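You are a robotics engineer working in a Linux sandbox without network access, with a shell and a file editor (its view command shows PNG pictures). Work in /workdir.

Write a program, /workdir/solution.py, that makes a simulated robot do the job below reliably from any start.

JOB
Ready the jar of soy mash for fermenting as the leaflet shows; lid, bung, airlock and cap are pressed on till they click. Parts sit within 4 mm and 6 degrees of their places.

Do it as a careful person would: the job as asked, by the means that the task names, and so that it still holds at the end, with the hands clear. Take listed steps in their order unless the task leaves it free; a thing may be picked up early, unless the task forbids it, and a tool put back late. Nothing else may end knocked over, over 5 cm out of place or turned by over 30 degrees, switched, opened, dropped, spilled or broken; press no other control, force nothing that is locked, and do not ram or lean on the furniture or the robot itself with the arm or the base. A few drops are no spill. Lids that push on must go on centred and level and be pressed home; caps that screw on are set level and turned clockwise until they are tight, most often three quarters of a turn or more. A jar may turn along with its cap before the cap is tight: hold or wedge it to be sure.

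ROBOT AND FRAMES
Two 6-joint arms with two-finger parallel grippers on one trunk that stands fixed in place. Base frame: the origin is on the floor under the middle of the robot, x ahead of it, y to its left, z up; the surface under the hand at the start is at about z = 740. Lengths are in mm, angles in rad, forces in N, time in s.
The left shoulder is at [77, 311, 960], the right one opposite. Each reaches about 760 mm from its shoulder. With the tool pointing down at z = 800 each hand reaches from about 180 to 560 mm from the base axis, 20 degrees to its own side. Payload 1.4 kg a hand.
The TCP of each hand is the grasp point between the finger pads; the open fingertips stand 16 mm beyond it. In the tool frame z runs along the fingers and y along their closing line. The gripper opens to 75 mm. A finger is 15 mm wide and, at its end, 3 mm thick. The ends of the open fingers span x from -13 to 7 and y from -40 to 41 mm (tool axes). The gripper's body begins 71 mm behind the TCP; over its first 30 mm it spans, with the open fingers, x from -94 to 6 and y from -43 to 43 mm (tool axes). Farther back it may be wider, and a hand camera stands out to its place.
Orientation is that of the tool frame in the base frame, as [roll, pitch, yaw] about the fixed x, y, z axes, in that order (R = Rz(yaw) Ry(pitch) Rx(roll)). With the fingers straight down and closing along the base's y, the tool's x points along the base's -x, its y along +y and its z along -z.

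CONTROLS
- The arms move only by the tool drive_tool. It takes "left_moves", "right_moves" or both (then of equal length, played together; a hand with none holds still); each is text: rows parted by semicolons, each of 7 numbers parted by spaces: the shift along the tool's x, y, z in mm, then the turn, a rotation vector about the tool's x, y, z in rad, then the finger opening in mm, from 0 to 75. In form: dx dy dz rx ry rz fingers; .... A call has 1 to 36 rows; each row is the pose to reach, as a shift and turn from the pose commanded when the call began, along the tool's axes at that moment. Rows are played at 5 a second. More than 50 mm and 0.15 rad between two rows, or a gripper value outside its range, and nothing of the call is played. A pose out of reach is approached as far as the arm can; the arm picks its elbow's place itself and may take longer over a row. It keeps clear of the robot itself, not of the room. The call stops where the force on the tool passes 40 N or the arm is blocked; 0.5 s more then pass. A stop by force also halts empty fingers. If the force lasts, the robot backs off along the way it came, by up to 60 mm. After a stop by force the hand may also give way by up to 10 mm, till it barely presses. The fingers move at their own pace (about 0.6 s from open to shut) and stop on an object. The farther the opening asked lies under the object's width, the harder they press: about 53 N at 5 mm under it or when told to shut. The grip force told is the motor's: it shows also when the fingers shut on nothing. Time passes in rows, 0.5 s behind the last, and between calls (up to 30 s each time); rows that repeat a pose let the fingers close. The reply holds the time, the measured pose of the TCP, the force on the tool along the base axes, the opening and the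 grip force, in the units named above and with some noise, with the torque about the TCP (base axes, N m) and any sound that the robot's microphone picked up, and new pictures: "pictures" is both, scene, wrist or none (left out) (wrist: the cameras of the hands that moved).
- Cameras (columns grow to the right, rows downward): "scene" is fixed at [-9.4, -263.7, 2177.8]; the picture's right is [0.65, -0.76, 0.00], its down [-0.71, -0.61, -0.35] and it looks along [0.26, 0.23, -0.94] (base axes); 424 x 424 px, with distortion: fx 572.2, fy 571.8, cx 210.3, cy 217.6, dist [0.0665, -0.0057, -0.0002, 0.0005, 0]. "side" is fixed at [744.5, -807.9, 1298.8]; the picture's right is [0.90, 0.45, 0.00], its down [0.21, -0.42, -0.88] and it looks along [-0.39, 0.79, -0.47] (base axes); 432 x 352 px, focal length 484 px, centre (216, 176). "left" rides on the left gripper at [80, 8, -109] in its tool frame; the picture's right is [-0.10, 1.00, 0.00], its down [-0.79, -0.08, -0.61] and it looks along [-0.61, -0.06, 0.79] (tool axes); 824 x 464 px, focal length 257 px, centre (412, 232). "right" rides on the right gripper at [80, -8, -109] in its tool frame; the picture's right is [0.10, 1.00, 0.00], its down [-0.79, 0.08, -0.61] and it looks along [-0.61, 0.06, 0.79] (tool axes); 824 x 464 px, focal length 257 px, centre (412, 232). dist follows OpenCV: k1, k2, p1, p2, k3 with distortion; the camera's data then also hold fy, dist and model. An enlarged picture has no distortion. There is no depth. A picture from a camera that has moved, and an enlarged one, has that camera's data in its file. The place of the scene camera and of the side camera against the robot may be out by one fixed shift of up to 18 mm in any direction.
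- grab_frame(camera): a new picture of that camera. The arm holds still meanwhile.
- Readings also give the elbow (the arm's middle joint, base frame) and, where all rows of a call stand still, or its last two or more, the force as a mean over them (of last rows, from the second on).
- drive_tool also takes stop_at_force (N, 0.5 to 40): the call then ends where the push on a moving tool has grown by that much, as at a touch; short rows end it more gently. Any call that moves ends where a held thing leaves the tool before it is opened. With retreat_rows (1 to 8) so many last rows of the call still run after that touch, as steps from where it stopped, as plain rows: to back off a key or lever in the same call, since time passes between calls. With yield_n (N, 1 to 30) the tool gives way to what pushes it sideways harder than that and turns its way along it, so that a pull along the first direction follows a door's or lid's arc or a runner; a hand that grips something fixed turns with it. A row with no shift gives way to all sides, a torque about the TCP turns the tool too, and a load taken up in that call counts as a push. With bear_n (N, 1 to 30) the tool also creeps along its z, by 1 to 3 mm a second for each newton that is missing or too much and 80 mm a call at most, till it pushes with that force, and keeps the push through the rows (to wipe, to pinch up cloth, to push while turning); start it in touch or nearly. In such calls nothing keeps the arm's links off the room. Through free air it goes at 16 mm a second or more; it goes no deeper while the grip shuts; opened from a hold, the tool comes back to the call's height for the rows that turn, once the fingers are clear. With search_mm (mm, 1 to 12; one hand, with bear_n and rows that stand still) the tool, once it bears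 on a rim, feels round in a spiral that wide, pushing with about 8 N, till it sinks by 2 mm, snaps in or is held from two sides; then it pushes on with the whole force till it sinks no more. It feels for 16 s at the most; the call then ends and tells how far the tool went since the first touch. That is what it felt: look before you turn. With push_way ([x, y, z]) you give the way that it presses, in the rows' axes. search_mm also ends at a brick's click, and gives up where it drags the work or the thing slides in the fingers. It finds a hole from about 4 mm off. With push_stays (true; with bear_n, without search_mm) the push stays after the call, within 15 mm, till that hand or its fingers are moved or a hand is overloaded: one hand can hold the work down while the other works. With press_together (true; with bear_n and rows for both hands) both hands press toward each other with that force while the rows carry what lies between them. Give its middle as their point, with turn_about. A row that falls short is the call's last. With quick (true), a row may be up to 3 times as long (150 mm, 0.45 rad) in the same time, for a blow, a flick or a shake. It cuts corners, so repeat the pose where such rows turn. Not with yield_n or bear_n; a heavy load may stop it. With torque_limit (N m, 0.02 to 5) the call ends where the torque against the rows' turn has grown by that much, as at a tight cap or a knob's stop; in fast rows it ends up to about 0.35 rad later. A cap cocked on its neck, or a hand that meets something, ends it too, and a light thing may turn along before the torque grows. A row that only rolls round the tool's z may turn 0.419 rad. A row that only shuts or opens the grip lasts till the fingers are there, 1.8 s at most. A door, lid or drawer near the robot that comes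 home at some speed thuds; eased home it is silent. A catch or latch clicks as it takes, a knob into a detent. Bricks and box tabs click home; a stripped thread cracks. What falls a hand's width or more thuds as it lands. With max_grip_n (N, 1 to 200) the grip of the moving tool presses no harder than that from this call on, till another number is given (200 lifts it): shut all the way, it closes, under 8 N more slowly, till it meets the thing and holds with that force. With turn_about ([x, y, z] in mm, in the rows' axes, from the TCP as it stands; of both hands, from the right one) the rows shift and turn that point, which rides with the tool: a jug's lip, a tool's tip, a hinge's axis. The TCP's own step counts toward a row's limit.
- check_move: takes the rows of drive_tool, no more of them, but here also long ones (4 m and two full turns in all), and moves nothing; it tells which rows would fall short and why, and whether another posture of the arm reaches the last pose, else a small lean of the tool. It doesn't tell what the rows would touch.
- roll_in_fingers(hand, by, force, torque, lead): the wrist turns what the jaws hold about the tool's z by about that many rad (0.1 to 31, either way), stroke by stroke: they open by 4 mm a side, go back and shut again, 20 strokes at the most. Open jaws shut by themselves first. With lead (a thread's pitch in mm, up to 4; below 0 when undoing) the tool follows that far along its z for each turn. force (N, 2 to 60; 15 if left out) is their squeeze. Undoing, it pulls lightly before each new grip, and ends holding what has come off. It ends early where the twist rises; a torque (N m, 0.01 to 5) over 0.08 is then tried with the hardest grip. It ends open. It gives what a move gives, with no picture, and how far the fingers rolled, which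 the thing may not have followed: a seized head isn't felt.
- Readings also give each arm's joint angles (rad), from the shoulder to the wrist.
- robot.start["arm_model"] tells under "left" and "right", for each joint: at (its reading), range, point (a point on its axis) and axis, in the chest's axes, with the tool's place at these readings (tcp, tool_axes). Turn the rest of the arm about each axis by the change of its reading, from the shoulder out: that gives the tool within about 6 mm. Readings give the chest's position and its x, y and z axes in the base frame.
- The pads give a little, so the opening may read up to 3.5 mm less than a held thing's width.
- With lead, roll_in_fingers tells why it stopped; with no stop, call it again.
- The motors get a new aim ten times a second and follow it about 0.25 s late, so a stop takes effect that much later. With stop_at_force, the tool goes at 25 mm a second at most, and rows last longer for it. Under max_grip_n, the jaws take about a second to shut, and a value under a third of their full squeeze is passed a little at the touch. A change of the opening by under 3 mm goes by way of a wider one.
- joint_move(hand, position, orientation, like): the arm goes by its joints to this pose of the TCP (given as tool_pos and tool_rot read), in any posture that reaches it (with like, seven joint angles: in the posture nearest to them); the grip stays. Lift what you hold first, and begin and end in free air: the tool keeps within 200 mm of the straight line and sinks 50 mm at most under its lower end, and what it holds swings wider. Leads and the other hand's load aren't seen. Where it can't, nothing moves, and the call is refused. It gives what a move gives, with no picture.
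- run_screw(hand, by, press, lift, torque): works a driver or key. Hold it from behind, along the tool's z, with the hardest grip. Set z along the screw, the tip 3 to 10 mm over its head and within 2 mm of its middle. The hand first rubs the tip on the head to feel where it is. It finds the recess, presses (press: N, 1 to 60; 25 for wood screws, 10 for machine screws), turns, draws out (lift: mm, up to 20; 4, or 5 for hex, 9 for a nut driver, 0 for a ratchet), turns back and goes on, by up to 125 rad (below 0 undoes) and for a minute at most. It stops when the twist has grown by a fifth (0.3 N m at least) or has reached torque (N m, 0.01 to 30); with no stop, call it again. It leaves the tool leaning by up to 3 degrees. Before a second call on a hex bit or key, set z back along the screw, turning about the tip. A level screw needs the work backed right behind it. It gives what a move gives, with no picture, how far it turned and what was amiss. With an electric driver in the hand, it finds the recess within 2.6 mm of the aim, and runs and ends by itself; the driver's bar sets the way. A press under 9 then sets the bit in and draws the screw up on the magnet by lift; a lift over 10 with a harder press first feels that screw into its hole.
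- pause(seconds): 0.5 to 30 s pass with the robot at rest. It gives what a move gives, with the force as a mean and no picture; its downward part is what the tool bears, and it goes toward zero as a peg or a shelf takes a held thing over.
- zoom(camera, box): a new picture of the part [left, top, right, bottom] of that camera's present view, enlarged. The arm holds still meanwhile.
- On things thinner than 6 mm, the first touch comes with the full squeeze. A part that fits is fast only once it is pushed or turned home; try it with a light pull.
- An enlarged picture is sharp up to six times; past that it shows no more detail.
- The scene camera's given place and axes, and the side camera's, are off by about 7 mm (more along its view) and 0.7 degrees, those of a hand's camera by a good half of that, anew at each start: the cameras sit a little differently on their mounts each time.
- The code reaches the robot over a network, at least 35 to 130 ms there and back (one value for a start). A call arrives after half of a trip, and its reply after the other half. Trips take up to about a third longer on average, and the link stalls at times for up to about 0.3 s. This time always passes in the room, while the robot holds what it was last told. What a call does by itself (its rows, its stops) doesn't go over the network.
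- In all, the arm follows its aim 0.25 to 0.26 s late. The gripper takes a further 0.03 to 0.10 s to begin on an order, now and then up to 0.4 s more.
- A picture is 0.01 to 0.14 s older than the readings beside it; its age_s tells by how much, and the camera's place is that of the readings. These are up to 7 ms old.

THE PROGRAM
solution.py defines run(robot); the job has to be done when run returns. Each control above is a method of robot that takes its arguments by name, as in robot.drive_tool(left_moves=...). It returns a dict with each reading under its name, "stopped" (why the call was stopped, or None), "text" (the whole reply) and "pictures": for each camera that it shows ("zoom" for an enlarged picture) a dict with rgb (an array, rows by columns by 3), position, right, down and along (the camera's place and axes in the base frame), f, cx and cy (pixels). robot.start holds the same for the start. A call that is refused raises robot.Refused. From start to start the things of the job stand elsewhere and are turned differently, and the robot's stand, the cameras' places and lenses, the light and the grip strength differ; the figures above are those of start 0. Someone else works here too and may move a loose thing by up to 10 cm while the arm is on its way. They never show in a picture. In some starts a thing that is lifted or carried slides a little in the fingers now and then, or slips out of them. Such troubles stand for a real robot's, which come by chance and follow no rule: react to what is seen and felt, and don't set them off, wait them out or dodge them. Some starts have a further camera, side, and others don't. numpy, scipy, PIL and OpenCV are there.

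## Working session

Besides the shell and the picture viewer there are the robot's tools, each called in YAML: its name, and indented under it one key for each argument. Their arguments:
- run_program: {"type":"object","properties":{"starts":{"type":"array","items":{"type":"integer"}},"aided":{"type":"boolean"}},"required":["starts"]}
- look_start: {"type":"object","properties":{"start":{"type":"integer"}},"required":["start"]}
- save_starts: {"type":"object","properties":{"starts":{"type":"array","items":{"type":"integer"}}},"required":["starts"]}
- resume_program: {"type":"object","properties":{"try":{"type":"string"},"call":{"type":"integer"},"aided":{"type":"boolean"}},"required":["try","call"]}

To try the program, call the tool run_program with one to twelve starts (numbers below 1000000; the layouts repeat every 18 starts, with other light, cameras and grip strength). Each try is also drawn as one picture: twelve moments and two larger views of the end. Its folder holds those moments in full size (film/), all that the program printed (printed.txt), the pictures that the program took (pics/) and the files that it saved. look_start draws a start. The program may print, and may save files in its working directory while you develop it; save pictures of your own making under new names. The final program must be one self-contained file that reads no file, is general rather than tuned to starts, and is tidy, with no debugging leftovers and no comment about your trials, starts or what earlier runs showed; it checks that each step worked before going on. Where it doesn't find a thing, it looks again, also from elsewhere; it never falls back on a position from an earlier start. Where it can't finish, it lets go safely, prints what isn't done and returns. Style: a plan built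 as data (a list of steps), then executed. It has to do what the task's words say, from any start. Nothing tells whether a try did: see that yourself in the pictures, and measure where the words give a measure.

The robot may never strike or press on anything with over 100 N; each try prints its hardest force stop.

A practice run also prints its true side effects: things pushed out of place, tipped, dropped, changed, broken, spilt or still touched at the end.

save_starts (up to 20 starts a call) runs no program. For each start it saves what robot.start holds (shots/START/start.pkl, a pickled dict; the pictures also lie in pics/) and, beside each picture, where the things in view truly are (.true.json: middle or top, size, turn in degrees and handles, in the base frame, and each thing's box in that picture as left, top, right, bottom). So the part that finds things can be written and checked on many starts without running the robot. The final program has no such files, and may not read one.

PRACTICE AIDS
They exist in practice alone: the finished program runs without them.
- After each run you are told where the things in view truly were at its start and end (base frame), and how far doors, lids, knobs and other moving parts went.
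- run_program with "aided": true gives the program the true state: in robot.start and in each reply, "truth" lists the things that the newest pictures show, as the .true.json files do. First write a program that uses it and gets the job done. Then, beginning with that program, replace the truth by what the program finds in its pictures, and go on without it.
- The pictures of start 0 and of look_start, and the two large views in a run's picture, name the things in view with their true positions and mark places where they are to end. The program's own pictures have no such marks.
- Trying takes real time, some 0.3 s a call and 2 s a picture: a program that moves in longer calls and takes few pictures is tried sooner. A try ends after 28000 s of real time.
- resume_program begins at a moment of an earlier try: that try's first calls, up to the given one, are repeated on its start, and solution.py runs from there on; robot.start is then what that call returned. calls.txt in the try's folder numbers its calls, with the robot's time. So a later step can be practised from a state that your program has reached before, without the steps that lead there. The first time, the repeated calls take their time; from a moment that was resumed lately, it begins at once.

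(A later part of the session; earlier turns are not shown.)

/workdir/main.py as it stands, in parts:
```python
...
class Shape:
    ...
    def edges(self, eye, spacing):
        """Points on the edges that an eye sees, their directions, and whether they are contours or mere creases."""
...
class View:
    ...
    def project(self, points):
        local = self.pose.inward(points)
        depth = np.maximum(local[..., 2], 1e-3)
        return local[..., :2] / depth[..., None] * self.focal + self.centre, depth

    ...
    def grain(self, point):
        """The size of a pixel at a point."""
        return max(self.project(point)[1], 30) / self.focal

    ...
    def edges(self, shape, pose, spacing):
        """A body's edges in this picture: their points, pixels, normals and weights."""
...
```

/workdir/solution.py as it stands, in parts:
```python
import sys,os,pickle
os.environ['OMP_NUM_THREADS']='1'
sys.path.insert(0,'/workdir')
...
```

```bash
cd /workdir; cat src/00*.py 2>/dev/null; cat src/10_geometry.py src/20_vision.py
```

```text
"""Readies the jar of soy mash for fermenting, part by part, as its leaflet shows.

Every part is a body of revolution, so its pose is measured by fitting its outline to a picture.
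The same sightings calibrate arms and cameras. Lengths are in mm, angles in rad, forces in N.
"""
import itertools
from dataclasses import dataclass

import cv2
import numpy as np
from scipy.linalg import block_diag
from scipy.ndimage import gaussian_filter1d
from scipy.spatial.transform import Rotation

UP = np.array([0.0, 0.0, 1.0])
DEGREE = np.pi / 180
TABLE = 740.0


class Setback(Exception):
    """An attempt at a step did not work out."""


# ---------------------------------------------------------------------------------- geometry

def length(vector):
    return np.linalg.norm(vector, axis=-1)


def unit(vector):
    return vector / np.maximum(length(vector), 1e-12)[..., None]


def skew(v):
    return np.array([[0, -v[2], v[1]], [v[2], 0, -v[0]], [-v[1], v[0], 0]])


def turn(vector):
    """The rotation matrix of a rotation vector."""
    return cv2.Rodrigues(np.array(vector, float))[0]


def turn_vector(matrix):
    return Rotation.from_matrix(matrix).as_rotvec()


def swing(start, end):
    """The rotation vector of the shortest turn from one direction to another."""
    normal = np.cross(start, end)
    if length(normal) < 1e-9:
        return np.zeros(3) if start @ end > 0 else np.pi * unit(np.cross(start, [0.6, 0.8, 0.0]))
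    return unit(normal) * np.arctan2(length(normal), start @ end)


def heading(angle):
    return np.array([np.cos(angle), np.sin(angle), 0.0])


class Pose:
    """A rigid frame. A part's frame has its origin at its foot and its z along its axis."""

    def __init__(self, position, rotation=np.eye(3)):
        self.position = np.array(position, float)
        self.rotation = rotation

    @staticmethod
    def along(position, axis):
        return Pose(position, turn(swing(UP, axis)))

    @property
    def axis(self):
        return self.rotation[:, 2]

    @property
    def tilt(self):
        return length(swing(UP, self.axis))

    def __mul__(self, other):
        return Pose(self.outward(other.position), self.rotation @ other.rotation)

    def inverse(self):
        return Pose(-self.position @ self.rotation, self.rotation.T)

    def outward(self, points):
        return np.asarray(points) @ self.rotation.T + self.position

    def inward(self, points):
        return (points - self.position) @ self.rotation

    def at(self, height):
        return self.position + height * self.axis

    def moved(self, shift, spin=(0, 0, 0)):
        return Pose(self.position + shift, turn(spin) @ self.rotation)

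    def step_to(self, other):
        """The shift and the rotation vector that lead to another pose."""
        return np.r_[other.position - self.position, turn_vector(other.rotation @ self.rotation.T)]

    def toward(self, other, share):
        step = share * self.step_to(other)
        return self.moved(step[:3], step[3:])


def tool_rotation(azimuth, pitch):
    """The tool pointing down, then raised by pitch toward the azimuth; its jaws close level."""
    return turn(azimuth * UP) @ turn([0, -pitch, 0]) @ np.diag([-1.0, 1.0, -1.0])


class Chain:
    """The kinematics of one arm, as the robot describes them."""

    JOINTS = [0, 1, 3, 4, 5, 6]
    WEIGHTS = np.array([1, 1, 1, 200, 200, 200.0])

    def __init__(self, start, side):
        model = start["arm_model"][side]
        chest = np.array(start["chest position"])
        self.rest = np.array(model["at"])[self.JOINTS]
        self.limits = np.array(model["range"])[self.JOINTS].T
        self.points = np.array(model["point"])[self.JOINTS] + chest
        self.axes = unit(np.array(model["axis"])[self.JOINTS])
        self.tool = Pose(model["tcp"] + chest, Rotation.from_matrix(np.transpose(model["tool_axes"])).as_matrix())

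    def forward(self, joints):
        """The tool's pose and its Jacobian."""
        rotation, shift = np.eye(3), np.zeros(3)
        axes, points = np.empty((6, 3)), np.empty((6, 3))
        for i, angle in enumerate(joints - self.rest):
            axes[i], points[i] = rotation @ self.axes[i], rotation @ self.points[i] + shift
            rotation = rotation @ turn(self.axes[i] * angle)
            shift = points[i] - rotation @ self.points[i]
        tool = Pose(shift, rotation) * self.tool
        return tool, np.vstack([np.cross(axes, tool.position - points).T, axes.T])

    def inverse(self, goal, joints):
        """The joint angles nearest to a tool pose, and by how much they miss it."""
        for _ in range(40):
            tool, jacobian = self.forward(joints)
            miss = tool.step_to(goal) * self.WEIGHTS
            jacobian = jacobian * self.WEIGHTS[:, None]
            step = np.linalg.solve(jacobian.T @ jacobian + 30 * np.eye(6), jacobian.T @ miss)
            moved = np.clip(joints + step * min(1, 0.4 / max(abs(step).max(), 1e-9)), *self.limits)
            if abs(moved - joints).max() < 2e-5:
                break
            joints = moved
        return joints, length(miss)

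    def bearing(self, point):
        """The direction from the shoulder to a point, seen from above."""
        return np.arctan2(*(point - self.points[0])[1::-1])

    def posture_for(self, goal):
        """A first guess of the joint angles for a tool pose, with the elbow up."""
        return np.array([self.bearing(goal.position), 0.6, 1.4, 0.6, np.pi / 2, 0.0])
# ---------------------------------------------------------------------------------- shapes and pictures

class Shape:
    """A body of revolution, given by closed outlines of (radius, height), each counter-clockwise."""

    CELL = 0.25

    def __init__(self, *outlines):
        self.outlines = [np.array(outline, float) for outline in outlines]
        corners = np.vstack(self.outlines)
        self.radius, self.height = corners.max(0)
        self.middle = (corners[:, 1].min() + self.height) / 2
        self.size = np.hypot(self.radius, self.height - self.middle)
        solid = np.zeros((int(self.height / self.CELL) + 9, int(self.radius / self.CELL) + 5), np.uint8)
        for outline in self.outlines:
            cv2.fillPoly(solid, [np.round((outline + [0, 1]) / self.CELL * 16).astype(np.int32)], 1, shift=4)
        self.solid = cv2.erode(solid, np.ones((3, 3), np.uint8)).astype(bool)

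    def contains(self, points):
        column = np.minimum(np.hypot(points[..., 0], points[..., 1]) / self.CELL + 0.5, self.solid.shape[1] - 1)
        row = np.clip((points[..., 2] + 1) / self.CELL + 0.5, 0, self.solid.shape[0] - 1)
        return self.solid[row.astype(int), column.astype(int)]

    def hides(self, eye, points):
        """Which points this body hides from an eye; all in the body's frame."""
        way = unit(eye - points)
        nearest = (([0, 0, self.middle] - points) * way).sum(1)
        first = np.maximum(nearest - self.size, 0.8)
        last = np.maximum(nearest + self.size, first)
        along = first[:, None] + (last - first)[:, None] * np.linspace(0, 1, 70) ** 1.6
        return self.contains(points[:, None] + way[:, None] * along[..., None]).any(1)

    def edges(self, eye, spacing):
        """Points on the edges that an eye sees, their directions, and whether they are contours or mere creases."""
        eye_radius, eye_angle = np.hypot(eye[0], eye[1]), np.arctan2(eye[1], eye[0])
        found = []
        for outline in self.outlines:
            sides = np.roll(outline, -1, 0) - outline
            normals = unit(sides[:, ::-1] * [1, -1])
            for i, (radius, height) in enumerate(outline):
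                if radius == 0:
                    continue
                angle = np.linspace(0, 2 * np.pi, max(16, int(2 * np.pi * radius / spacing)), endpoint=False)
                to_eye = np.c_[eye_radius * np.cos(angle - eye_angle) - radius, np.full_like(angle, eye[2] - height)]
                before, after = to_eye @ normals[i - 1] > 0, to_eye @ normals[i] > 0
                cos, sin, zero = np.cos(angle), np.sin(angle), 0 * angle
                circle = np.c_[radius * cos, radius * sin, height + zero, -sin, cos, zero, before ^ after]
                found.append(circle[before | after])
                if normals[i, 0] < 0.2 or length(sides[i]) < 1.9:
                    continue
                grazing = (radius - normals[i, 1] / normals[i, 0] * (eye[2] - height)) / max(eye_radius, 1e-6)
                if abs(grazing) < 0.98:
                    count = max(1, int(length(sides[i]) / spacing))
                    line = outline[i] + (np.arange(count)[:, None] + 0.5) / count * sides[i]
                    for angle in eye_angle + np.arccos(grazing) * np.array([1, -1]):
                        plane = np.array([heading(angle), UP])
                        found.append(np.c_[line @ plane, np.tile(unit(sides[i]) @ plane, (count, 1)), np.ones(count)])
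        found = np.vstack(found)
        found = found[~self.hides(eye, found[:, :3])]
        return found[:, :3], found[:, 3:6], found[:, 6] > 0


class Fingers:
    """The two fingers at some opening, as wedges in the tool's frame."""

    TIP = np.array([6.0, 0.0, 16.0])
    FACES = np.array([[1, 0, 0], [0, 0, 1], [0, 0, -1], [-1, 0, 1.1], [0, -1, 0], [0, 1, 0.3]])

    def __init__(self, opening):
        self.opening = opening

    def hides(self, eye, points):
        """Which points lie behind a finger, or close enough to it to be confused with its edge."""
        bounds = np.array([7.5, 17.5, 80, 21.5, 1 - self.opening / 2, 9.3 + self.opening / 2])
        hidden = np.zeros(len(points), bool)
        for mirror in ([1, 1, 1], [1, -1, 1]):
            faces = self.FACES * mirror
            rate = (points - eye) @ faces.T
            share = (bounds - faces @ eye) / np.where(rate == 0, 1e-9, rate)
            hidden |= np.where(rate < 0, share, 0).max(1) < np.where(rate >= 0, share, 1).min(1).clip(max=1)
        return hidden


class View:
    """A picture with its camera's best known pose, and the (body, pose) pairs that may hide things in it."""

    def __init__(self, picture, rig, posture=None):
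        self.rgb = np.asarray(picture["rgb"])
        self.size = np.array(self.rgb.shape[1::-1])
        self.focal = picture["f"]
        self.centre = np.array([picture["cx"], picture["cy"]]) - 0.5
        self.rig, self.posture = rig, posture
        self.pose = rig.camera(posture)[0]
        self.screens = []

    def project(self, points):
        local = self.pose.inward(points)
        depth = np.maximum(local[..., 2], 1e-3)
        return local[..., :2] / depth[..., None] * self.focal + self.centre, depth

    def ray(self, pixels):
        """The directions of pixels, scaled to a depth of one."""
        flat = (np.asarray(pixels) - self.centre) / self.focal
        return np.concatenate([flat, np.ones_like(flat[..., :1])], -1) @ self.pose.rotation.T

    def at_height(self, pixels, height):
        ray = self.ray(pixels)
        return self.pose.position + ray * ((height - self.pose.position[2]) / ray[..., 2])[..., None]

    def grain(self, point):
        """The size of a pixel at a point."""
        return max(self.project(point)[1], 30) / self.focal

    def sample(self, pixels):
        grid = pixels.reshape(len(pixels), -1, 2).astype(np.float32)
        colours = cv2.remap(self.rgb, grid, None, cv2.INTER_LINEAR, borderMode=cv2.BORDER_REPLICATE)
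        return colours.reshape(pixels.shape[:-1] + (3,)).astype(np.float32)

    def shows(self, points):
        pixels, depth = self.project(points)
        shown = (pixels > 3).all(1) & (pixels < self.size - 4).all(1) & (depth > 20)
        for body, pose in self.screens:
            shown[shown] = ~body.hides(pose.inward(self.pose.position), pose.inward(points[shown]))
        return shown

    def edges(self, shape, pose, spacing):
        """A body's edges in this picture: their points, pixels, normals and weights."""
        step = max(spacing * self.grain(pose.at(shape.middle)), shape.radius / 25)
        points, tangents, contour = shape.edges(pose.inward(self.pose.position), step)
        points = pose.outward(points)
        shown = self.shows(points)
        points, tangents = points[shown], tangents[shown] @ pose.rotation.T
        pixels, depth = self.project(points)
        along = self.project(points + 0.1 * tangents)[0] - pixels
        weights = np.minimum(length(along) * depth / (0.1 * self.focal), 1) * np.where(contour[shown], 1, 0.3)
        return points, pixels, unit(along)[:, ::-1] * [-1, 1], weights

    def nearest_edges(self, pixels, normals, reach):
        """How far along each normal the picture's most likely edge lies, and how clear that is (0 to 1)."""
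        pace = max(0.5, reach / 12)
        across = np.arange(-int(reach / pace) - 4, int(reach / pace) + 5) * pace
        along = np.linspace(-1, 1, 5)[:, None] * max(2, reach / 4) * (normals[:, None, ::-1] * [1, -1])
        profiles = self.sample((pixels[:, None] + across[:, None] * normals[:, None])[:, :, None] + along[:, None])
        blur = max(0.9 / pace, 1.0)
        contrast = length(gaussian_filter1d(profiles.mean(2), blur, axis=1, order=1)) * blur * 2.5
        left, peak, right = contrast[:, :-2], contrast[:, 1:-1], contrast[:, 2:]
        offsets = across[1:-1] + pace * np.clip(0.5 * (left - right) / np.minimum(left - 2 * peak + right, -1e-6), -0.5, 0.5)
        clarity = ((peak >= left) & (peak > right) & (abs(offsets) <= reach)) * peak ** 2 / (peak ** 2 + 20 ** 2)
        best = np.arange(len(pixels)), np.argmax(clarity * np.sqrt(peak) * np.exp(-1.4 * (offsets / reach) ** 2), 1)
        return offsets[best], clarity[best]


@dataclass
class Match:
    """A body's pose as one picture shows it, its covariance (shift, turn), and the share of its edges that agree."""

    pose: Pose
    covariance: np.ndarray
    quality: float


NO_MATCH = Match(Pose(np.zeros(3)), np.eye(6), 0.0)


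def misfit(pose, other):
    """The shift and the swing of the axis that lead from one pose of a part to another."""
    return np.r_[other.position - pose.position, swing(pose.axis, other.axis)]


def fit_edges(view, shape, start, tilt):
    """Refines a body's pose until its edges lie on those of the picture."""
    pose, grain = start, view.grain(start.at(shape.middle))
    widest = np.clip(0.05 * shape.size / grain + 1 / grain, 4, 20)
    for reach in (*np.geomspace(widest, 2.5, 5), 2.5):
        points, pixels, normals, weights = view.edges(shape, pose, 3)
        if weights.sum() < 8:
            return NO_MATCH
        offsets, clarity = view.nearest_edges(pixels, normals, reach)
        middle = pose.at(shape.middle)
        slant = (normals * (pixels - view.centre)).sum(1) / view.focal
        gradient = (np.c_[normals, -slant] * (view.focal / view.project(points)[1])[:, None]) @ view.pose.rotation.T
        jacobian = np.c_[gradient, np.cross(points - middle, gradient)]
        prior = np.diag(np.r_[[20.0] * 3, [tilt] * 3] ** -2) * (reach / 3) ** 2
        pull, step = np.r_[start.at(shape.middle) - middle, swing(pose.axis, start.axis)], np.zeros(6)
        for scale in np.array([2, 1.4, 1, 1]) * reach / 3:
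            trust = weights * clarity / (1 + ((offsets - jacobian @ step) / scale) ** 2) ** 2
            normal = jacobian.T @ (jacobian * trust[:, None])
            step = np.linalg.solve(normal + prior, jacobian.T @ (trust * offsets) + prior @ pull)
        axis = turn(step[3:]) @ pose.axis
        pose = Pose.along(middle + step[:3] - shape.middle * axis, axis)
    agree = (abs(offsets - jacobian @ step) < 1.1) & (clarity > 0.05)
    independent = normal / 0.4 ** 2 * min(1, 15 / max(trust.sum(), 1e-6))
    to_foot = np.block([[np.eye(3), skew(shape.middle * axis)], [np.zeros((3, 3)), np.eye(3)]])
    covariance = to_foot @ np.linalg.inv(independent + np.diag(np.r_[[50.0] * 3, [1.0] * 3] ** -2)) @ to_foot.T
    return Match(pose, covariance, weights[agree].sum() / (weights.sum() + 3))


def slide_outlines(view, shape, poses, radius):
    """Slides each pose's outline over the picture, up to a radius; gives (score, best place) for each."""
    middle = poses[0].at(shape.middle)
    grain = view.grain(middle)
    shrink = min(1.0, 45 * grain / max(shape.size, 22))
    room = int(radius / grain * shrink) + 1
    half = int(2.2 * shape.size / grain * shrink) + room + 2
    corner = view.project(middle)[0] * shrink - half
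    smooth = cv2.GaussianBlur(view.rgb, (0, 0), 0.45 / shrink) if shrink < 0.8 else view.rgb
    patch = cv2.warpAffine(smooth, np.c_[np.eye(2) * shrink, -corner], (2 * half + 1,) * 2, borderMode=cv2.BORDER_REPLICATE)
    patch = cv2.GaussianBlur(patch.astype(np.float32), (0, 0), 0.9)
    dx, dy = cv2.Sobel(patch, -1, 1, 0) / 8, cv2.Sobel(patch, -1, 0, 1) / 8
    xx, yy, xy = (dx * dx).sum(2), (dy * dy).sum(2), (dx * dy).sum(2)
    cosines, sines = (cv2.GaussianBlur(part / (xx + yy + 4 ** 2), (0, 0), 0.8) for part in (xx - yy, 2 * xy))
    results = []
    for pose in poses:
        _, pixels, normals, weights = view.edges(shape, pose, 2.5 / shrink)
        cells = np.clip(np.round(pixels * shrink - corner).astype(int) - room, 0, 2 * (half - room))
        score = np.zeros((2 * room + 1,) * 2, np.float32)
        for (x, y), (nx, ny), weight in zip(cells, normals.tolist(), weights.tolist()):
            window = np.s_[y:y + 2 * room + 1, x:x + 2 * room + 1]
            score += weight * (nx * nx - ny * ny) * cosines[window] + weight * 2 * nx * ny * sines[window]
        shift = np.array(np.unravel_index(score.argmax(), score.shape)[::-1]) - room
        pixel, depth = view.project(pose.at(shape.middle))
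        place = view.pose.position + view.ray(pixel + shift / shrink) * depth
        results.append((score.max() / (weights.sum() + 8), pose.moved(place - pose.at(shape.middle))))
    return results


def leanings(shape, pose, angle, count=8):
    """A pose leant by an angle toward all sides, about the body's middle."""
    axes = [pose.rotation @ (heading(side) * np.sin(angle) + UP * np.cos(angle))
            for side in np.linspace(0, 2 * np.pi, count, endpoint=False)]
    return [Pose.along(pose.at(shape.middle) - shape.middle * axis, axis) for axis in axes]


def find_shape(view, shape, guess, radius, tilt):
    """Looks for a body within a radius and a tilt of a guess."""
    outward = guess.at(shape.middle) - view.pose.position
    depths = int(min(radius / length(outward), 0.16) / 0.04)
    poses = [guess]
    for ring in range(1, int(tilt / (7 * DEGREE)) + 1):
        poses += leanings(shape, guess, ring * 8 * DEGREE, 6 * ring)
    poses = [pose.moved(outward * 0.04 * k) for pose in poses for k in sorted(range(-depths, depths + 1), key=abs)]
    ranked = sorted(slide_outlines(view, shape, poses, radius), key=lambda result: -result[0])
    matches = [fit_edges(view, shape, pose, max(tilt, 2 * DEGREE)) for _, pose in ranked[:3]]
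    return max(matches, key=lambda match: match.quality)
```

```bash
cd /workdir; cat src/30_cameras.py src/35_world.py src/40_survey.py src/50_arm.py
```

```text
# ---------------------------------------------------------------------------------- calibration

def stated_pose(picture):
    axes = np.transpose([picture["right"], picture["down"], picture["along"]])
    return Pose(picture["position"], Rotation.from_matrix(axes).as_matrix())


class FixedRig:
    """A fixed camera. Its unknowns are a shift and a turn against its stated pose."""

    def __init__(self, picture):
        self.stated = stated_pose(picture)
        self.usual = np.zeros(6)
        self.spread = np.r_[[12.0] * 3, [0.6 * DEGREE] * 3]
        self.values = self.usual.copy()

    def camera(self, _posture):
        """The camera's true pose, and how that changes with the unknowns."""
        return self.stated.moved(self.values[:3], self.values[3:]), np.eye(6)


class ArmRig:
    """An arm with its camera. Its unknowns are each joint's zero, sag and play, and the camera's seat.

    A posture is a pair: the joint angles as read, and the way (+1 or -1) that each joint moved last.
    """

    def __init__(self, start, side):
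        self.chain = Chain(start, side)
        tool = Pose(start[side + "_tool_pos"], Rotation.from_euler("xyz", start[side + "_tool_rot"]).as_matrix())
        self.stated_seat = tool.inverse() * stated_pose(start["pictures"][side])
        zero, zero_spread = np.zeros(6), np.array([0.5, 0.4, 0.4, 2.2, 2.2, 2.2]) * DEGREE
        sag, sag_spread = np.array([0, 1.2, 1.2, 2, 2, 0]) * 1e-5, np.array([0.01, 0.6, 0.6, 2, 2, 0.01]) * 1e-5
        play, play_spread = np.array([2, 0, 0, 0, 0, 0]) * 1e-3, np.array([1, 0.5, 0.5, 1, 1.5, 1.5]) * 1e-3
        self.usual = np.r_[zero, sag, play, np.zeros(6)]
        self.spread = np.r_[zero_spread, sag_spread, play_spread, [2.5] * 3, [0.25 * DEGREE] * 3]
        self.values = self.usual.copy()

    @property
    def seat(self):
        return self.stated_seat.moved(self.values[18:21], self.values[21:])

    def errors(self, joints, ways):
        """The matrix that takes zeros, sags and plays to what the joints truly have beyond their readings."""
        levers = -self.chain.forward(joints)[1][2]
        return np.hstack([np.eye(6), np.diag(levers), -np.diag(ways)])

    def true_joints(self, joints, ways):
        return joints + self.errors(joints, ways) @ self.values[:18]

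    def read_joints(self, true_joints, ways):
        guess = true_joints - self.values[:6]
        return true_joints - self.errors(guess, ways) @ self.values[:18]

    def camera(self, posture):
        """The camera's true pose, and how that changes with the unknowns."""
        errors = self.errors(*posture)
        tool, jacobian = self.chain.forward(posture[0] + errors @ self.values[:18])
        camera = tool * self.seat
        jacobian[:3] -= skew(camera.position - tool.position) @ jacobian[3:]
        return camera, np.hstack([jacobian @ errors, np.kron(np.eye(2), tool.rotation)])
class Landmark:
    """A body at rest, with what was believed of its pose before any picture measured it."""

    def __init__(self, pose, sideways=30.0, height=8.0, tilt=0.3):
        self.pose = self.belief = pose
        self.spread = np.array([sideways, sideways, height, tilt, tilt, tilt])


class Calibration:
    """Estimates the rigs' unknowns and the landmarks' poses together, from all sightings so far."""

    KINEMATIC_NOISE = np.diag(np.r_[[0.6] * 3, [0.25 * DEGREE] * 3] ** 2)

    def __init__(self, rigs):
        self.rigs, self.landmarks, self.sightings, self.anchors = rigs, [], [], []
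        self.adjust()

    def compare(self, rig, posture, landmark):
        """The camera's pose, and how a landmark's pose before it changes with the rig's and its own unknowns."""
        camera, effect = rig.camera(posture)
        lever = np.eye(6)
        lever[:3, 3:] = -skew(landmark.pose.position - camera.position)
        return camera, np.hstack([-lever @ effect, np.eye(6)])

    def columns(self, *owners):
        return np.concatenate([self.slots[id(owner)] for owner in owners])

    def uncertainty(self, view, landmark):
        """The covariance of a landmark's pose as the camera of a view would see it."""
        jacobian = self.compare(view.rig, view.posture, landmark)[1]
        if landmark in self.landmarks:
            columns = self.columns(view.rig, landmark)
            covariance = self.covariance[np.ix_(columns, columns)]
        else:
            columns = self.columns(view.rig)
            covariance = block_diag(self.covariance[np.ix_(columns, columns)], np.diag(landmark.spread ** 2))
        return jacobian @ covariance @ jacobian.T + self.KINEMATIC_NOISE

    def add(self, view, landmark, match):
        if landmark not in self.landmarks:
            self.landmarks.append(landmark)
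        to_camera = np.kron(np.eye(2), view.pose.rotation.T)
        noise = to_camera @ (match.covariance + self.KINEMATIC_NOISE) @ to_camera.T
        whitening = np.linalg.inv(np.linalg.cholesky(noise))
        self.sightings.append((view.rig, view.posture, landmark, view.pose.inverse() * match.pose, whitening))

    def adjust(self):
        """Two robust Gauss-Newton steps."""
        owners = self.rigs + self.landmarks
        ends = np.cumsum([len(owner.spread) for owner in owners])
        self.slots = {id(owner): np.arange(end - len(owner.spread), end) for owner, end in zip(owners, ends)}
        spread = np.concatenate([owner.spread for owner in owners])
        for leniency in (100.0, 25.0):
            pull = [rig.usual - rig.values for rig in self.rigs] + [misfit(mark.pose, mark.belief) for mark in self.landmarks]
            normal, gradient = np.eye(len(spread)), np.concatenate(pull) / spread
            for rig, posture, landmark, seen, whitening in self.sightings:
                camera, jacobian = self.compare(rig, posture, landmark)
                columns = self.columns(rig, landmark)
                whitening = whitening @ np.kron(np.eye(2), camera.rotation.T)
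                error = whitening @ misfit(landmark.pose, camera * seen)
                jacobian = whitening @ jacobian * spread[columns]
                trust = 1 / (1 + error @ error / leniency)
                normal[np.ix_(columns, columns)] += trust * jacobian.T @ jacobian
                gradient[columns] += trust * jacobian.T @ error
            inverse = np.linalg.inv(normal)
            step = inverse @ gradient * spread
            for rig in self.rigs:
                rig.values = rig.values + step[self.columns(rig)]
            for landmark in self.landmarks:
                landmark.pose = landmark.pose.moved(*step[self.columns(landmark)].reshape(2, 3))
        self.covariance = inverse * np.outer(spread, spread)
# ---------------------------------------------------------------------------------- the table from above

WORK_AREA = np.array([[170, -640], [780, -640], [780, 580], [300, 580]], float)


def take_overview(robot, rig, area=WORK_AREA):
    """One sharp picture of an area of the table, pieced together from enlargements by the scene camera."""
    frame = View(robot.start["pictures"]["scene"], rig)
    corners = np.vstack([np.c_[area, np.full(len(area), TABLE + height)] for height in (0, 80)])
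    outline = cv2.convexHull(np.clip(frame.project(corners)[0], 0, frame.size).astype(np.float32))
    low, high = outline.min((0, 1)), outline.max((0, 1))
    scale = frame.grain(corners.mean(0)) / 0.8
    tile = frame.size / scale
    counts = np.maximum(np.ceil((high - low - 0.06 * tile) / (0.94 * tile)).astype(int), 1)
    centre = (frame.centre + 0.5 - low) * scale
    mosaic = np.zeros((*((high - low) * scale).astype(int)[::-1], 3), np.uint8)
    for cell in itertools.product(*map(range, counts)):
        middle = (low + high) / 2 + (cell - (counts - 1) / 2) * 0.94 * tile
        first = np.clip(middle - tile / 2, 0, frame.size - tile)
        square = (first + np.array([[0, 0], [1, 0], [1, 1], [0, 1]]) * tile).astype(np.float32)
        if cv2.intersectConvexConvex(outline, square)[0] < 0.03 * tile.prod():
            continue
        piece = robot.zoom(camera="scene", box=[round(float(v)) for v in (*first, *(first + tile))])["pictures"]["zoom"]
        ratio = frame.focal * scale / piece["f"]
        shift = centre - 0.5 - ratio * (np.array([piece["cx"], piece["cy"]]) - 0.5)
        cv2.warpAffine(np.asarray(piece["rgb"]), np.c_[np.eye(2) * ratio, shift], mosaic.shape[1::-1], mosaic,
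                       cv2.INTER_CUBIC, cv2.BORDER_TRANSPARENT)
    return View({"rgb": mosaic, "f": frame.focal * scale, "cx": centre[0], "cy": centre[1]}, rig)
# ---------------------------------------------------------------------------------- arms

class Arm:
    """Moves one arm to true tool poses, making up for its calibration and its joints' friction."""

    STIFFNESS = np.array([80, 80, 80, 10, 10, 10]) * 1000.0
    FRICTION = np.array([4.5, 14, 10, 9, 7, 6]) * 1e-3

    def __init__(self, robot, side):
        self.robot, self.side = robot, side
        self.rig = ArmRig(robot.start, side)
        self.chain = self.rig.chain
        self.ways = np.ones(6)
        self.kicks = np.tile(1.4 * self.FRICTION, (2, 1))
        self.opening = 75.0
        self.clicks = 0
        self.read(robot.start)
        self.command = self.reading
        self.read(robot.joint_move(hand=side, position=list(robot.start[side + "_tool_pos"]),
                                   orientation=list(robot.start[side + "_tool_rot"]),
                                   like=list(robot.start[side + "_joint angles"])))

    def read(self, reply):
        rotation = Rotation.from_euler("xyz", reply[self.side + "_tool_rot"]).as_matrix()
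        self.reading = Pose(reply[self.side + "_tool_pos"], rotation)
        coarse = np.array(reply[self.side + "_joint angles"])[Chain.JOINTS]
        self.joints = self.chain.inverse(self.reading, coarse)[0]
        self.width = reply[self.side + "_gripper_width"]
        self.force = np.array(reply[self.side + "_wrist_force"])
        self.clicks += "click" in reply["text"]

    @property
    def true_joints(self):
        return self.rig.true_joints(self.joints, self.ways)

    @property
    def tool(self):
        return self.chain.forward(self.true_joints)[0]

    def send(self, aims, **options):
        """Plays the motors' aims, one a row, with rows put between those too far apart."""
        poses, commands = [], [self.chain.forward(aim)[0] for aim in aims]
        for before, after in zip([self.command] + commands, commands):
            step = before.step_to(after)
            count = int(max(length(step[:3]) / 48, length(step[3:]) / 0.14)) + 1
            poses += [before.toward(after, i / count) for i in range(1, count)] + [after]
        for first in range(0, len(poses), 36):
            batch = poses[first:first + 36]
            steps = [self.command.inverse() * pose for pose in batch]
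            rows = [np.r_[step.position, turn_vector(step.rotation), self.opening] for step in steps]
            text = "; ".join(" ".join(f"{number:.5f}" for number in row) for row in rows)
            reply = self.robot.drive_tool(**{self.side + "_moves": text}, **options)
            self.read(reply)
            self.command = self.reading if reply["stopped"] else batch[-1]
            if reply["stopped"]:
                raise Setback(f"the {self.side} arm {reply['stopped']}")

    def follow(self, path):
        """Leads the joints through true angles, each aimed past its goal by its friction while it moves."""
        last, aims, lead = self.true_joints, [], np.zeros(6)
        for joints in path:
            moving = abs(joints - last) > 3e-3
            self.ways = np.where(moving, np.sign(joints - last), self.ways)
            last, lead = np.where(moving, joints, last), np.where(moving, self.ways * self.FRICTION, lead)
            aims.append(self.rig.read_joints(joints, self.ways) + lead)
        self.send(aims + [aims[-1], aims[-1] - lead])

    def solve(self, goal, near=None):
        """The true joint angles for a tool pose, or None if it lies beyond comfortable reach."""
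        joints, miss = self.chain.inverse(goal, self.chain.posture_for(goal) if near is None else near)
        spare = np.minimum(joints - self.chain.limits[0], self.chain.limits[1] - joints)
        return joints if miss < 0.5 and spare.min() > 0.1 and spare[2] > 0.3 else None

    def travel(self, goal, pace=35.0):
        """Goes to a pose by the joints, easing in and out."""
        start, end = self.true_joints, self.chain.inverse(goal, self.chain.posture_for(goal))[0]
        distance = length(self.tool.step_to(goal) * [1, 1, 1, 300, 300, 300])
        shares = np.linspace(0, 1, int(1.5 * distance / pace) + 4)[1:]
        self.follow([start + (end - start) * share ** 2 * (3 - 2 * share) for share in shares])

    def glide(self, goal, pace=8.0):
        """Goes to a pose along a straight line."""
        tool, joints, path = self.tool, self.true_joints, []
        distance = length(tool.step_to(goal) * [1, 1, 1, 200, 200, 200])
        for share in np.linspace(0, 1, int(distance / pace) + 2)[1:]:
            joints = self.chain.inverse(tool.toward(goal, share), joints)[0]
            path.append(joints)
        self.follow(path)

    def jacobian_at(self, point):
        """The Jacobian of a point that rides with the tool."""
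        tool, jacobian = self.chain.forward(self.true_joints)
        jacobian[:3] -= skew(tool.rotation @ point) @ jacobian[3:]
        return jacobian

    def settle(self, goal, point=np.zeros(3), tolerance=0.4):
        """Brings a point of the tool onto its goal, sideways exactly. The wrist alone makes the last steps."""
        for _ in range(16):
            miss = (self.tool * Pose(point)).step_to(goal * Pose(point))
            jacobian = self.jacobian_at(point)
            step = np.zeros(6)
            if length(miss[:2]) > 3 or length(miss[3:5]) > 1.2 * DEGREE:
                step = np.linalg.solve(jacobian, miss)
            elif length(miss[:2]) > tolerance or abs(miss[2]) > 1.5:
                step[[1, 3, 4]] = np.linalg.lstsq(jacobian[:3, [1, 3, 4]], miss[:3], rcond=0.05)[0]
                step *= abs(step) * length(jacobian[:3].T) > [0, 1.2, 0, 0.6 * tolerance, 0.6 * tolerance, 0]
            if not step.any():
                return
            self.kick(step)

    def kick(self, step):
        """Moves sticking joints a little, by a short pulse whose size is learnt."""
        before, which = self.joints, ((step > 0).astype(int), np.arange(6))
        self.send([before + step + np.sign(step) * self.kicks[which]] + [before + step] * 2)
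        gone = self.joints - before
        self.ways = np.where(abs(gone) > 4e-3, np.sign(gone), self.ways)
        short = np.clip((step - gone) * np.sign(step), -0.005, 0.005)
        self.kicks[which] = np.clip(self.kicks[which] + short, 0, 4 * self.FRICTION)

    def dip(self, depth):
        """Lowers the tool by the shoulder alone, while the other joints stick."""
        angle = depth / -self.jacobian_at(np.zeros(3))[2, 1] + self.FRICTION[1]
        shares = np.linspace(0, 1, int(depth / 2) + 4)[1:]
        self.ways[1] = 1
        self.send([self.joints + np.eye(6)[1] * angle * share for share in shares])

    def set_fingers(self, opening, **options):
        self.opening = float(np.clip(opening, 0, 75))
        self.send([self.joints] * 2, **options)
```

```bash
cd /workdir; cat load.py build.py; python3 - <<'E'
import pickle,numpy as np
from PIL import Image
d=pickle.load(open('runs/019_start100/log.pkl','rb'))
print(d['over']['rgb'].shape,d['over']['f'])
Image.fromarray(d['over']['rgb']).save('/tmp/a.png')
print([ (s['tag'],s['side'],s['pic']['rgb'].shape) for s in d['shots']])
print(d['start'].keys())
E
tail -3 runs/019_start100/calls.txt; wc -l runs/019_start100/calls.txt; ls runs/019_start100/pics | wc -l
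```

```text
import pickle,glob,json,re,numpy as np
from PIL import Image
from vis import *
def shots(run):
    L=[e for e in pickle.load(open(f'runs/{run}/log.pkl','rb')) if 'shot' in e]
    F=[f for f in sorted(glob.glob(f'runs/{run}/pics/*.png')) if '/000_' not in f]
    assert len(L)==len(F),(len(L),len(F))
    for e,f in zip(L,F):
        e['view']=View(dict(e['shot'],rgb=np.array(Image.open(f).convert('RGB'))));e['file']=f
    return L
def true_pose(t,S):
    c=np.array(t['centre'],float);n=t['name']
    if n=='mash jar':
        y=np.radians(t['yaw']);return np.r_[c[:2]-16.5*np.array([np.cos(y),np.sin(y)]),740],UP
    return c-UP*S[n].height/2,UP
def sheet(ims,out,cols,scale,rot=True):
    ims=[cv2.resize(np.ascontiguousarray(i[::-1,::-1] if rot else i),None,fx=scale,fy=scale,interpolation=cv2.INTER_AREA if scale<1 else cv2.INTER_CUBIC) for i in ims]
    h=max(i.shape[0] for i in ims);w=max(i.shape[1] for i in ims)
    M=np.zeros((h*((len(ims)+cols-1)//cols),w*cols,3),np.uint8)
    for k,i in enumerate(ims): M[h*(k//cols):h*(k//cols)+i.shape[0],w*(k%cols):w*(k%cols)+i.shape[1]]=i
    Image.fromarray(M).save(out)
import glob
open('/workdir/main.py','w').write('\n\n\n'.join(open(f).read().strip('\n') for f in sorted(glob.glob('/workdir/src/*.py')))+'\n')
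(845, 1398, 3) 1451.68431116135
[('tips', 'left', (464, 824, 3)), ('tips', 'left', (464, 824, 3)), ('cal', 'left', (464, 824, 3)), ('cal', 'left', (464, 824, 3)), ('cal', 'left', (464, 824, 3)), ('jar', 'left', (464, 824, 3)), ('jar', 'left', (464, 824, 3)), ('jar', 'left', (464, 824, 3)), ('jar', 'left', (464, 824, 3)), ('jar', 'left', (464, 824, 3)), ('jar', 'left', (464, 824, 3)), ('tips', 'right', (464, 824, 3)), ('tips', 'right', (464, 824, 3)), ('cal', 'right', (464, 824, 3)), ('cal', 'right', (464, 824, 3)), ('cal', 'right', (464, 824, 3)), ('jar', 'right', (464, 824, 3)), ('jar', 'right', (464, 824, 3)), ('jar', 'right', (464, 824, 3)), ('jar', 'right', (464, 824, 3)), ('jar', 'right', (464, 824, 3)), ('jar', 'right', (464, 824, 3))]
dict_keys(['stopped', 'text', 'time_s', 'left_tool_pos', 'left_tool_rot', 'left_wrist_force', 'left_ft_torque', 'left_gripper_width', 'left_finger_force', 'left_joint angles', 'left_elbow', 'right_tool_pos', 'right_tool_rot', 'right_wrist_force', 'right_ft_torque', 'right_gripper_width', 'right_finger_force', 'right_joint angles', 'right_elbow', 'chest position', 'chest axes', 'truth', 'pictures', 'arm_model'])
74 89.0 s zoom
75 91.9 s drive_tool
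76 98.3 s drive_tool
76 runs/019_start100/calls.txt
76
```

View /tmp/a.png

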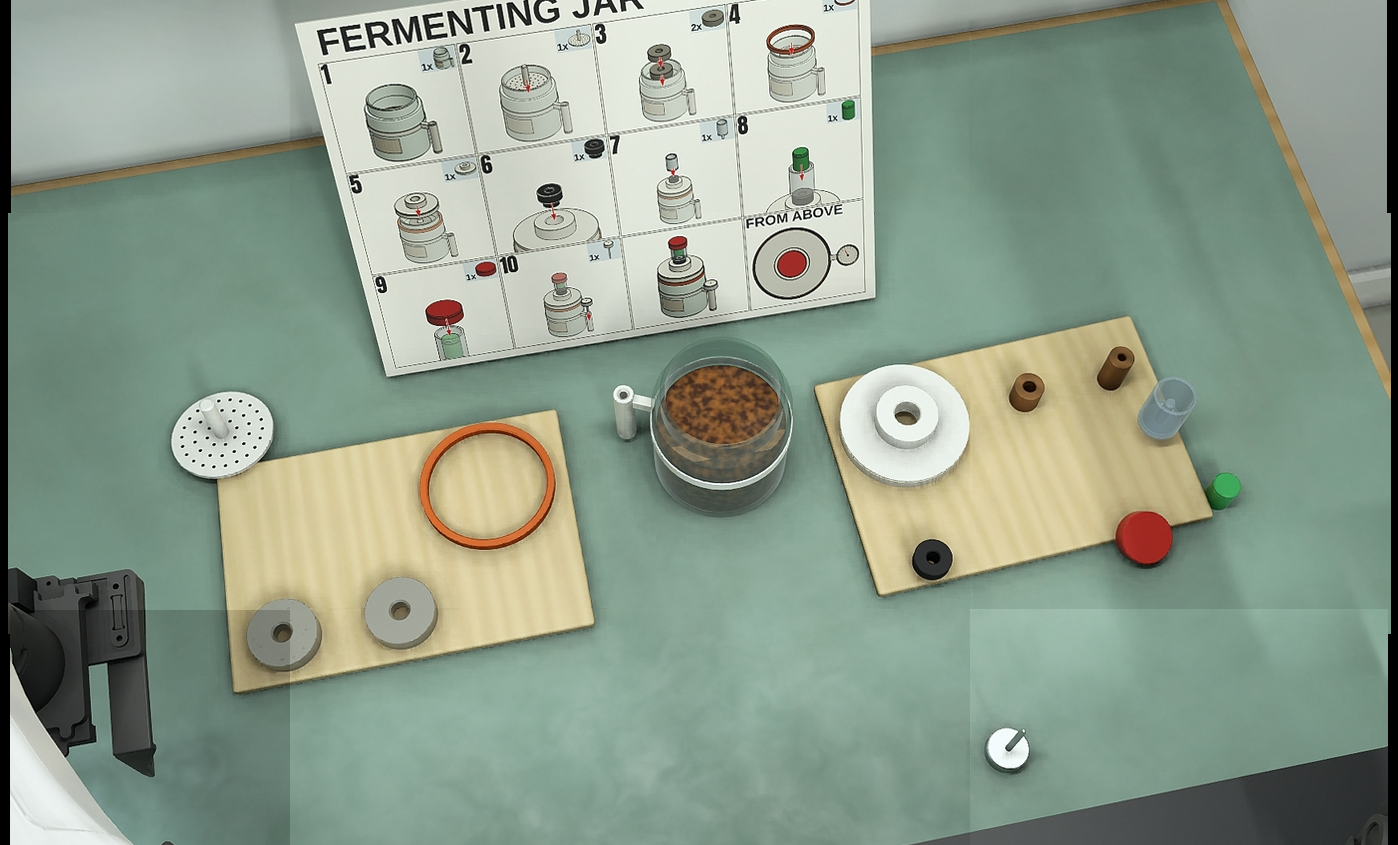

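```bash
cd /workdir; cat > ld.py <<'E'
import os
os.environ['OMP_NUM_THREADS']='1'
import pickle,glob,sys,time,numpy as np,cv2
from PIL import Image
np.set_printoptions(precision=2,suppress=True,linewidth=170)
def log(run): return pickle.load(open(glob.glob(f'/workdir/runs/{run}*/log.pkl')[0],'rb'))
def sheet(ims,out='/tmp/a.png',cols=2,scale=1,rot=True):
    ims=[cv2.resize(np.ascontiguousarray(i[::-1,::-1] if rot else i),None,fx=scale,fy=scale,interpolation=cv2.INTER_AREA if scale<1 else cv2.INTER_CUBIC) for i in ims]
    h=max(i.shape[0] for i in ims);w=max(i.shape[1] for i in ims)
    M=np.zeros((h*((len(ims)+cols-1)//cols),w*cols,3),np.uint8)
    for k,i in enumerate(ims): M[h*(k//cols):h*(k//cols)+i.shape[0],w*(k%cols):w*(k%cols)+i.shape[1]]=i
    Image.fromarray(M).save(out)
def draw(view,pairs,img=None,col=(255,0,255),sp=5):
    img=view.rgb.copy() if img is None else img
    for shape,pose in pairs:
        _,px,_,w=view.edges(shape,pose,sp)
        for p,ww in zip(px,w): cv2.circle(img,tuple(np.round(p*16).astype(int).tolist()),10,col if ww>.3 else (0,255,255),-1,cv2.LINE_AA,4)
    return img
def crop(view,img,point,half,size=300):
    c=view.project(np.asarray(point,float))[0];h=half/view.grain(np.asarray(point,float));k=size/2/h
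    return cv2.warpAffine(img,np.array([[k,0,size/2-k*c[0]],[0,k,size/2-k*c[1]]]),(size,size),flags=cv2.INTER_CUBIC)
E
python3 - <<'E'
from ld import *
d=log('019_start100');S=d['shots']
sheet([S[i]['pic']['rgb'] for i in (12,13,15,16,20,21)],scale=.8)
E
```

```text
(no output)
```

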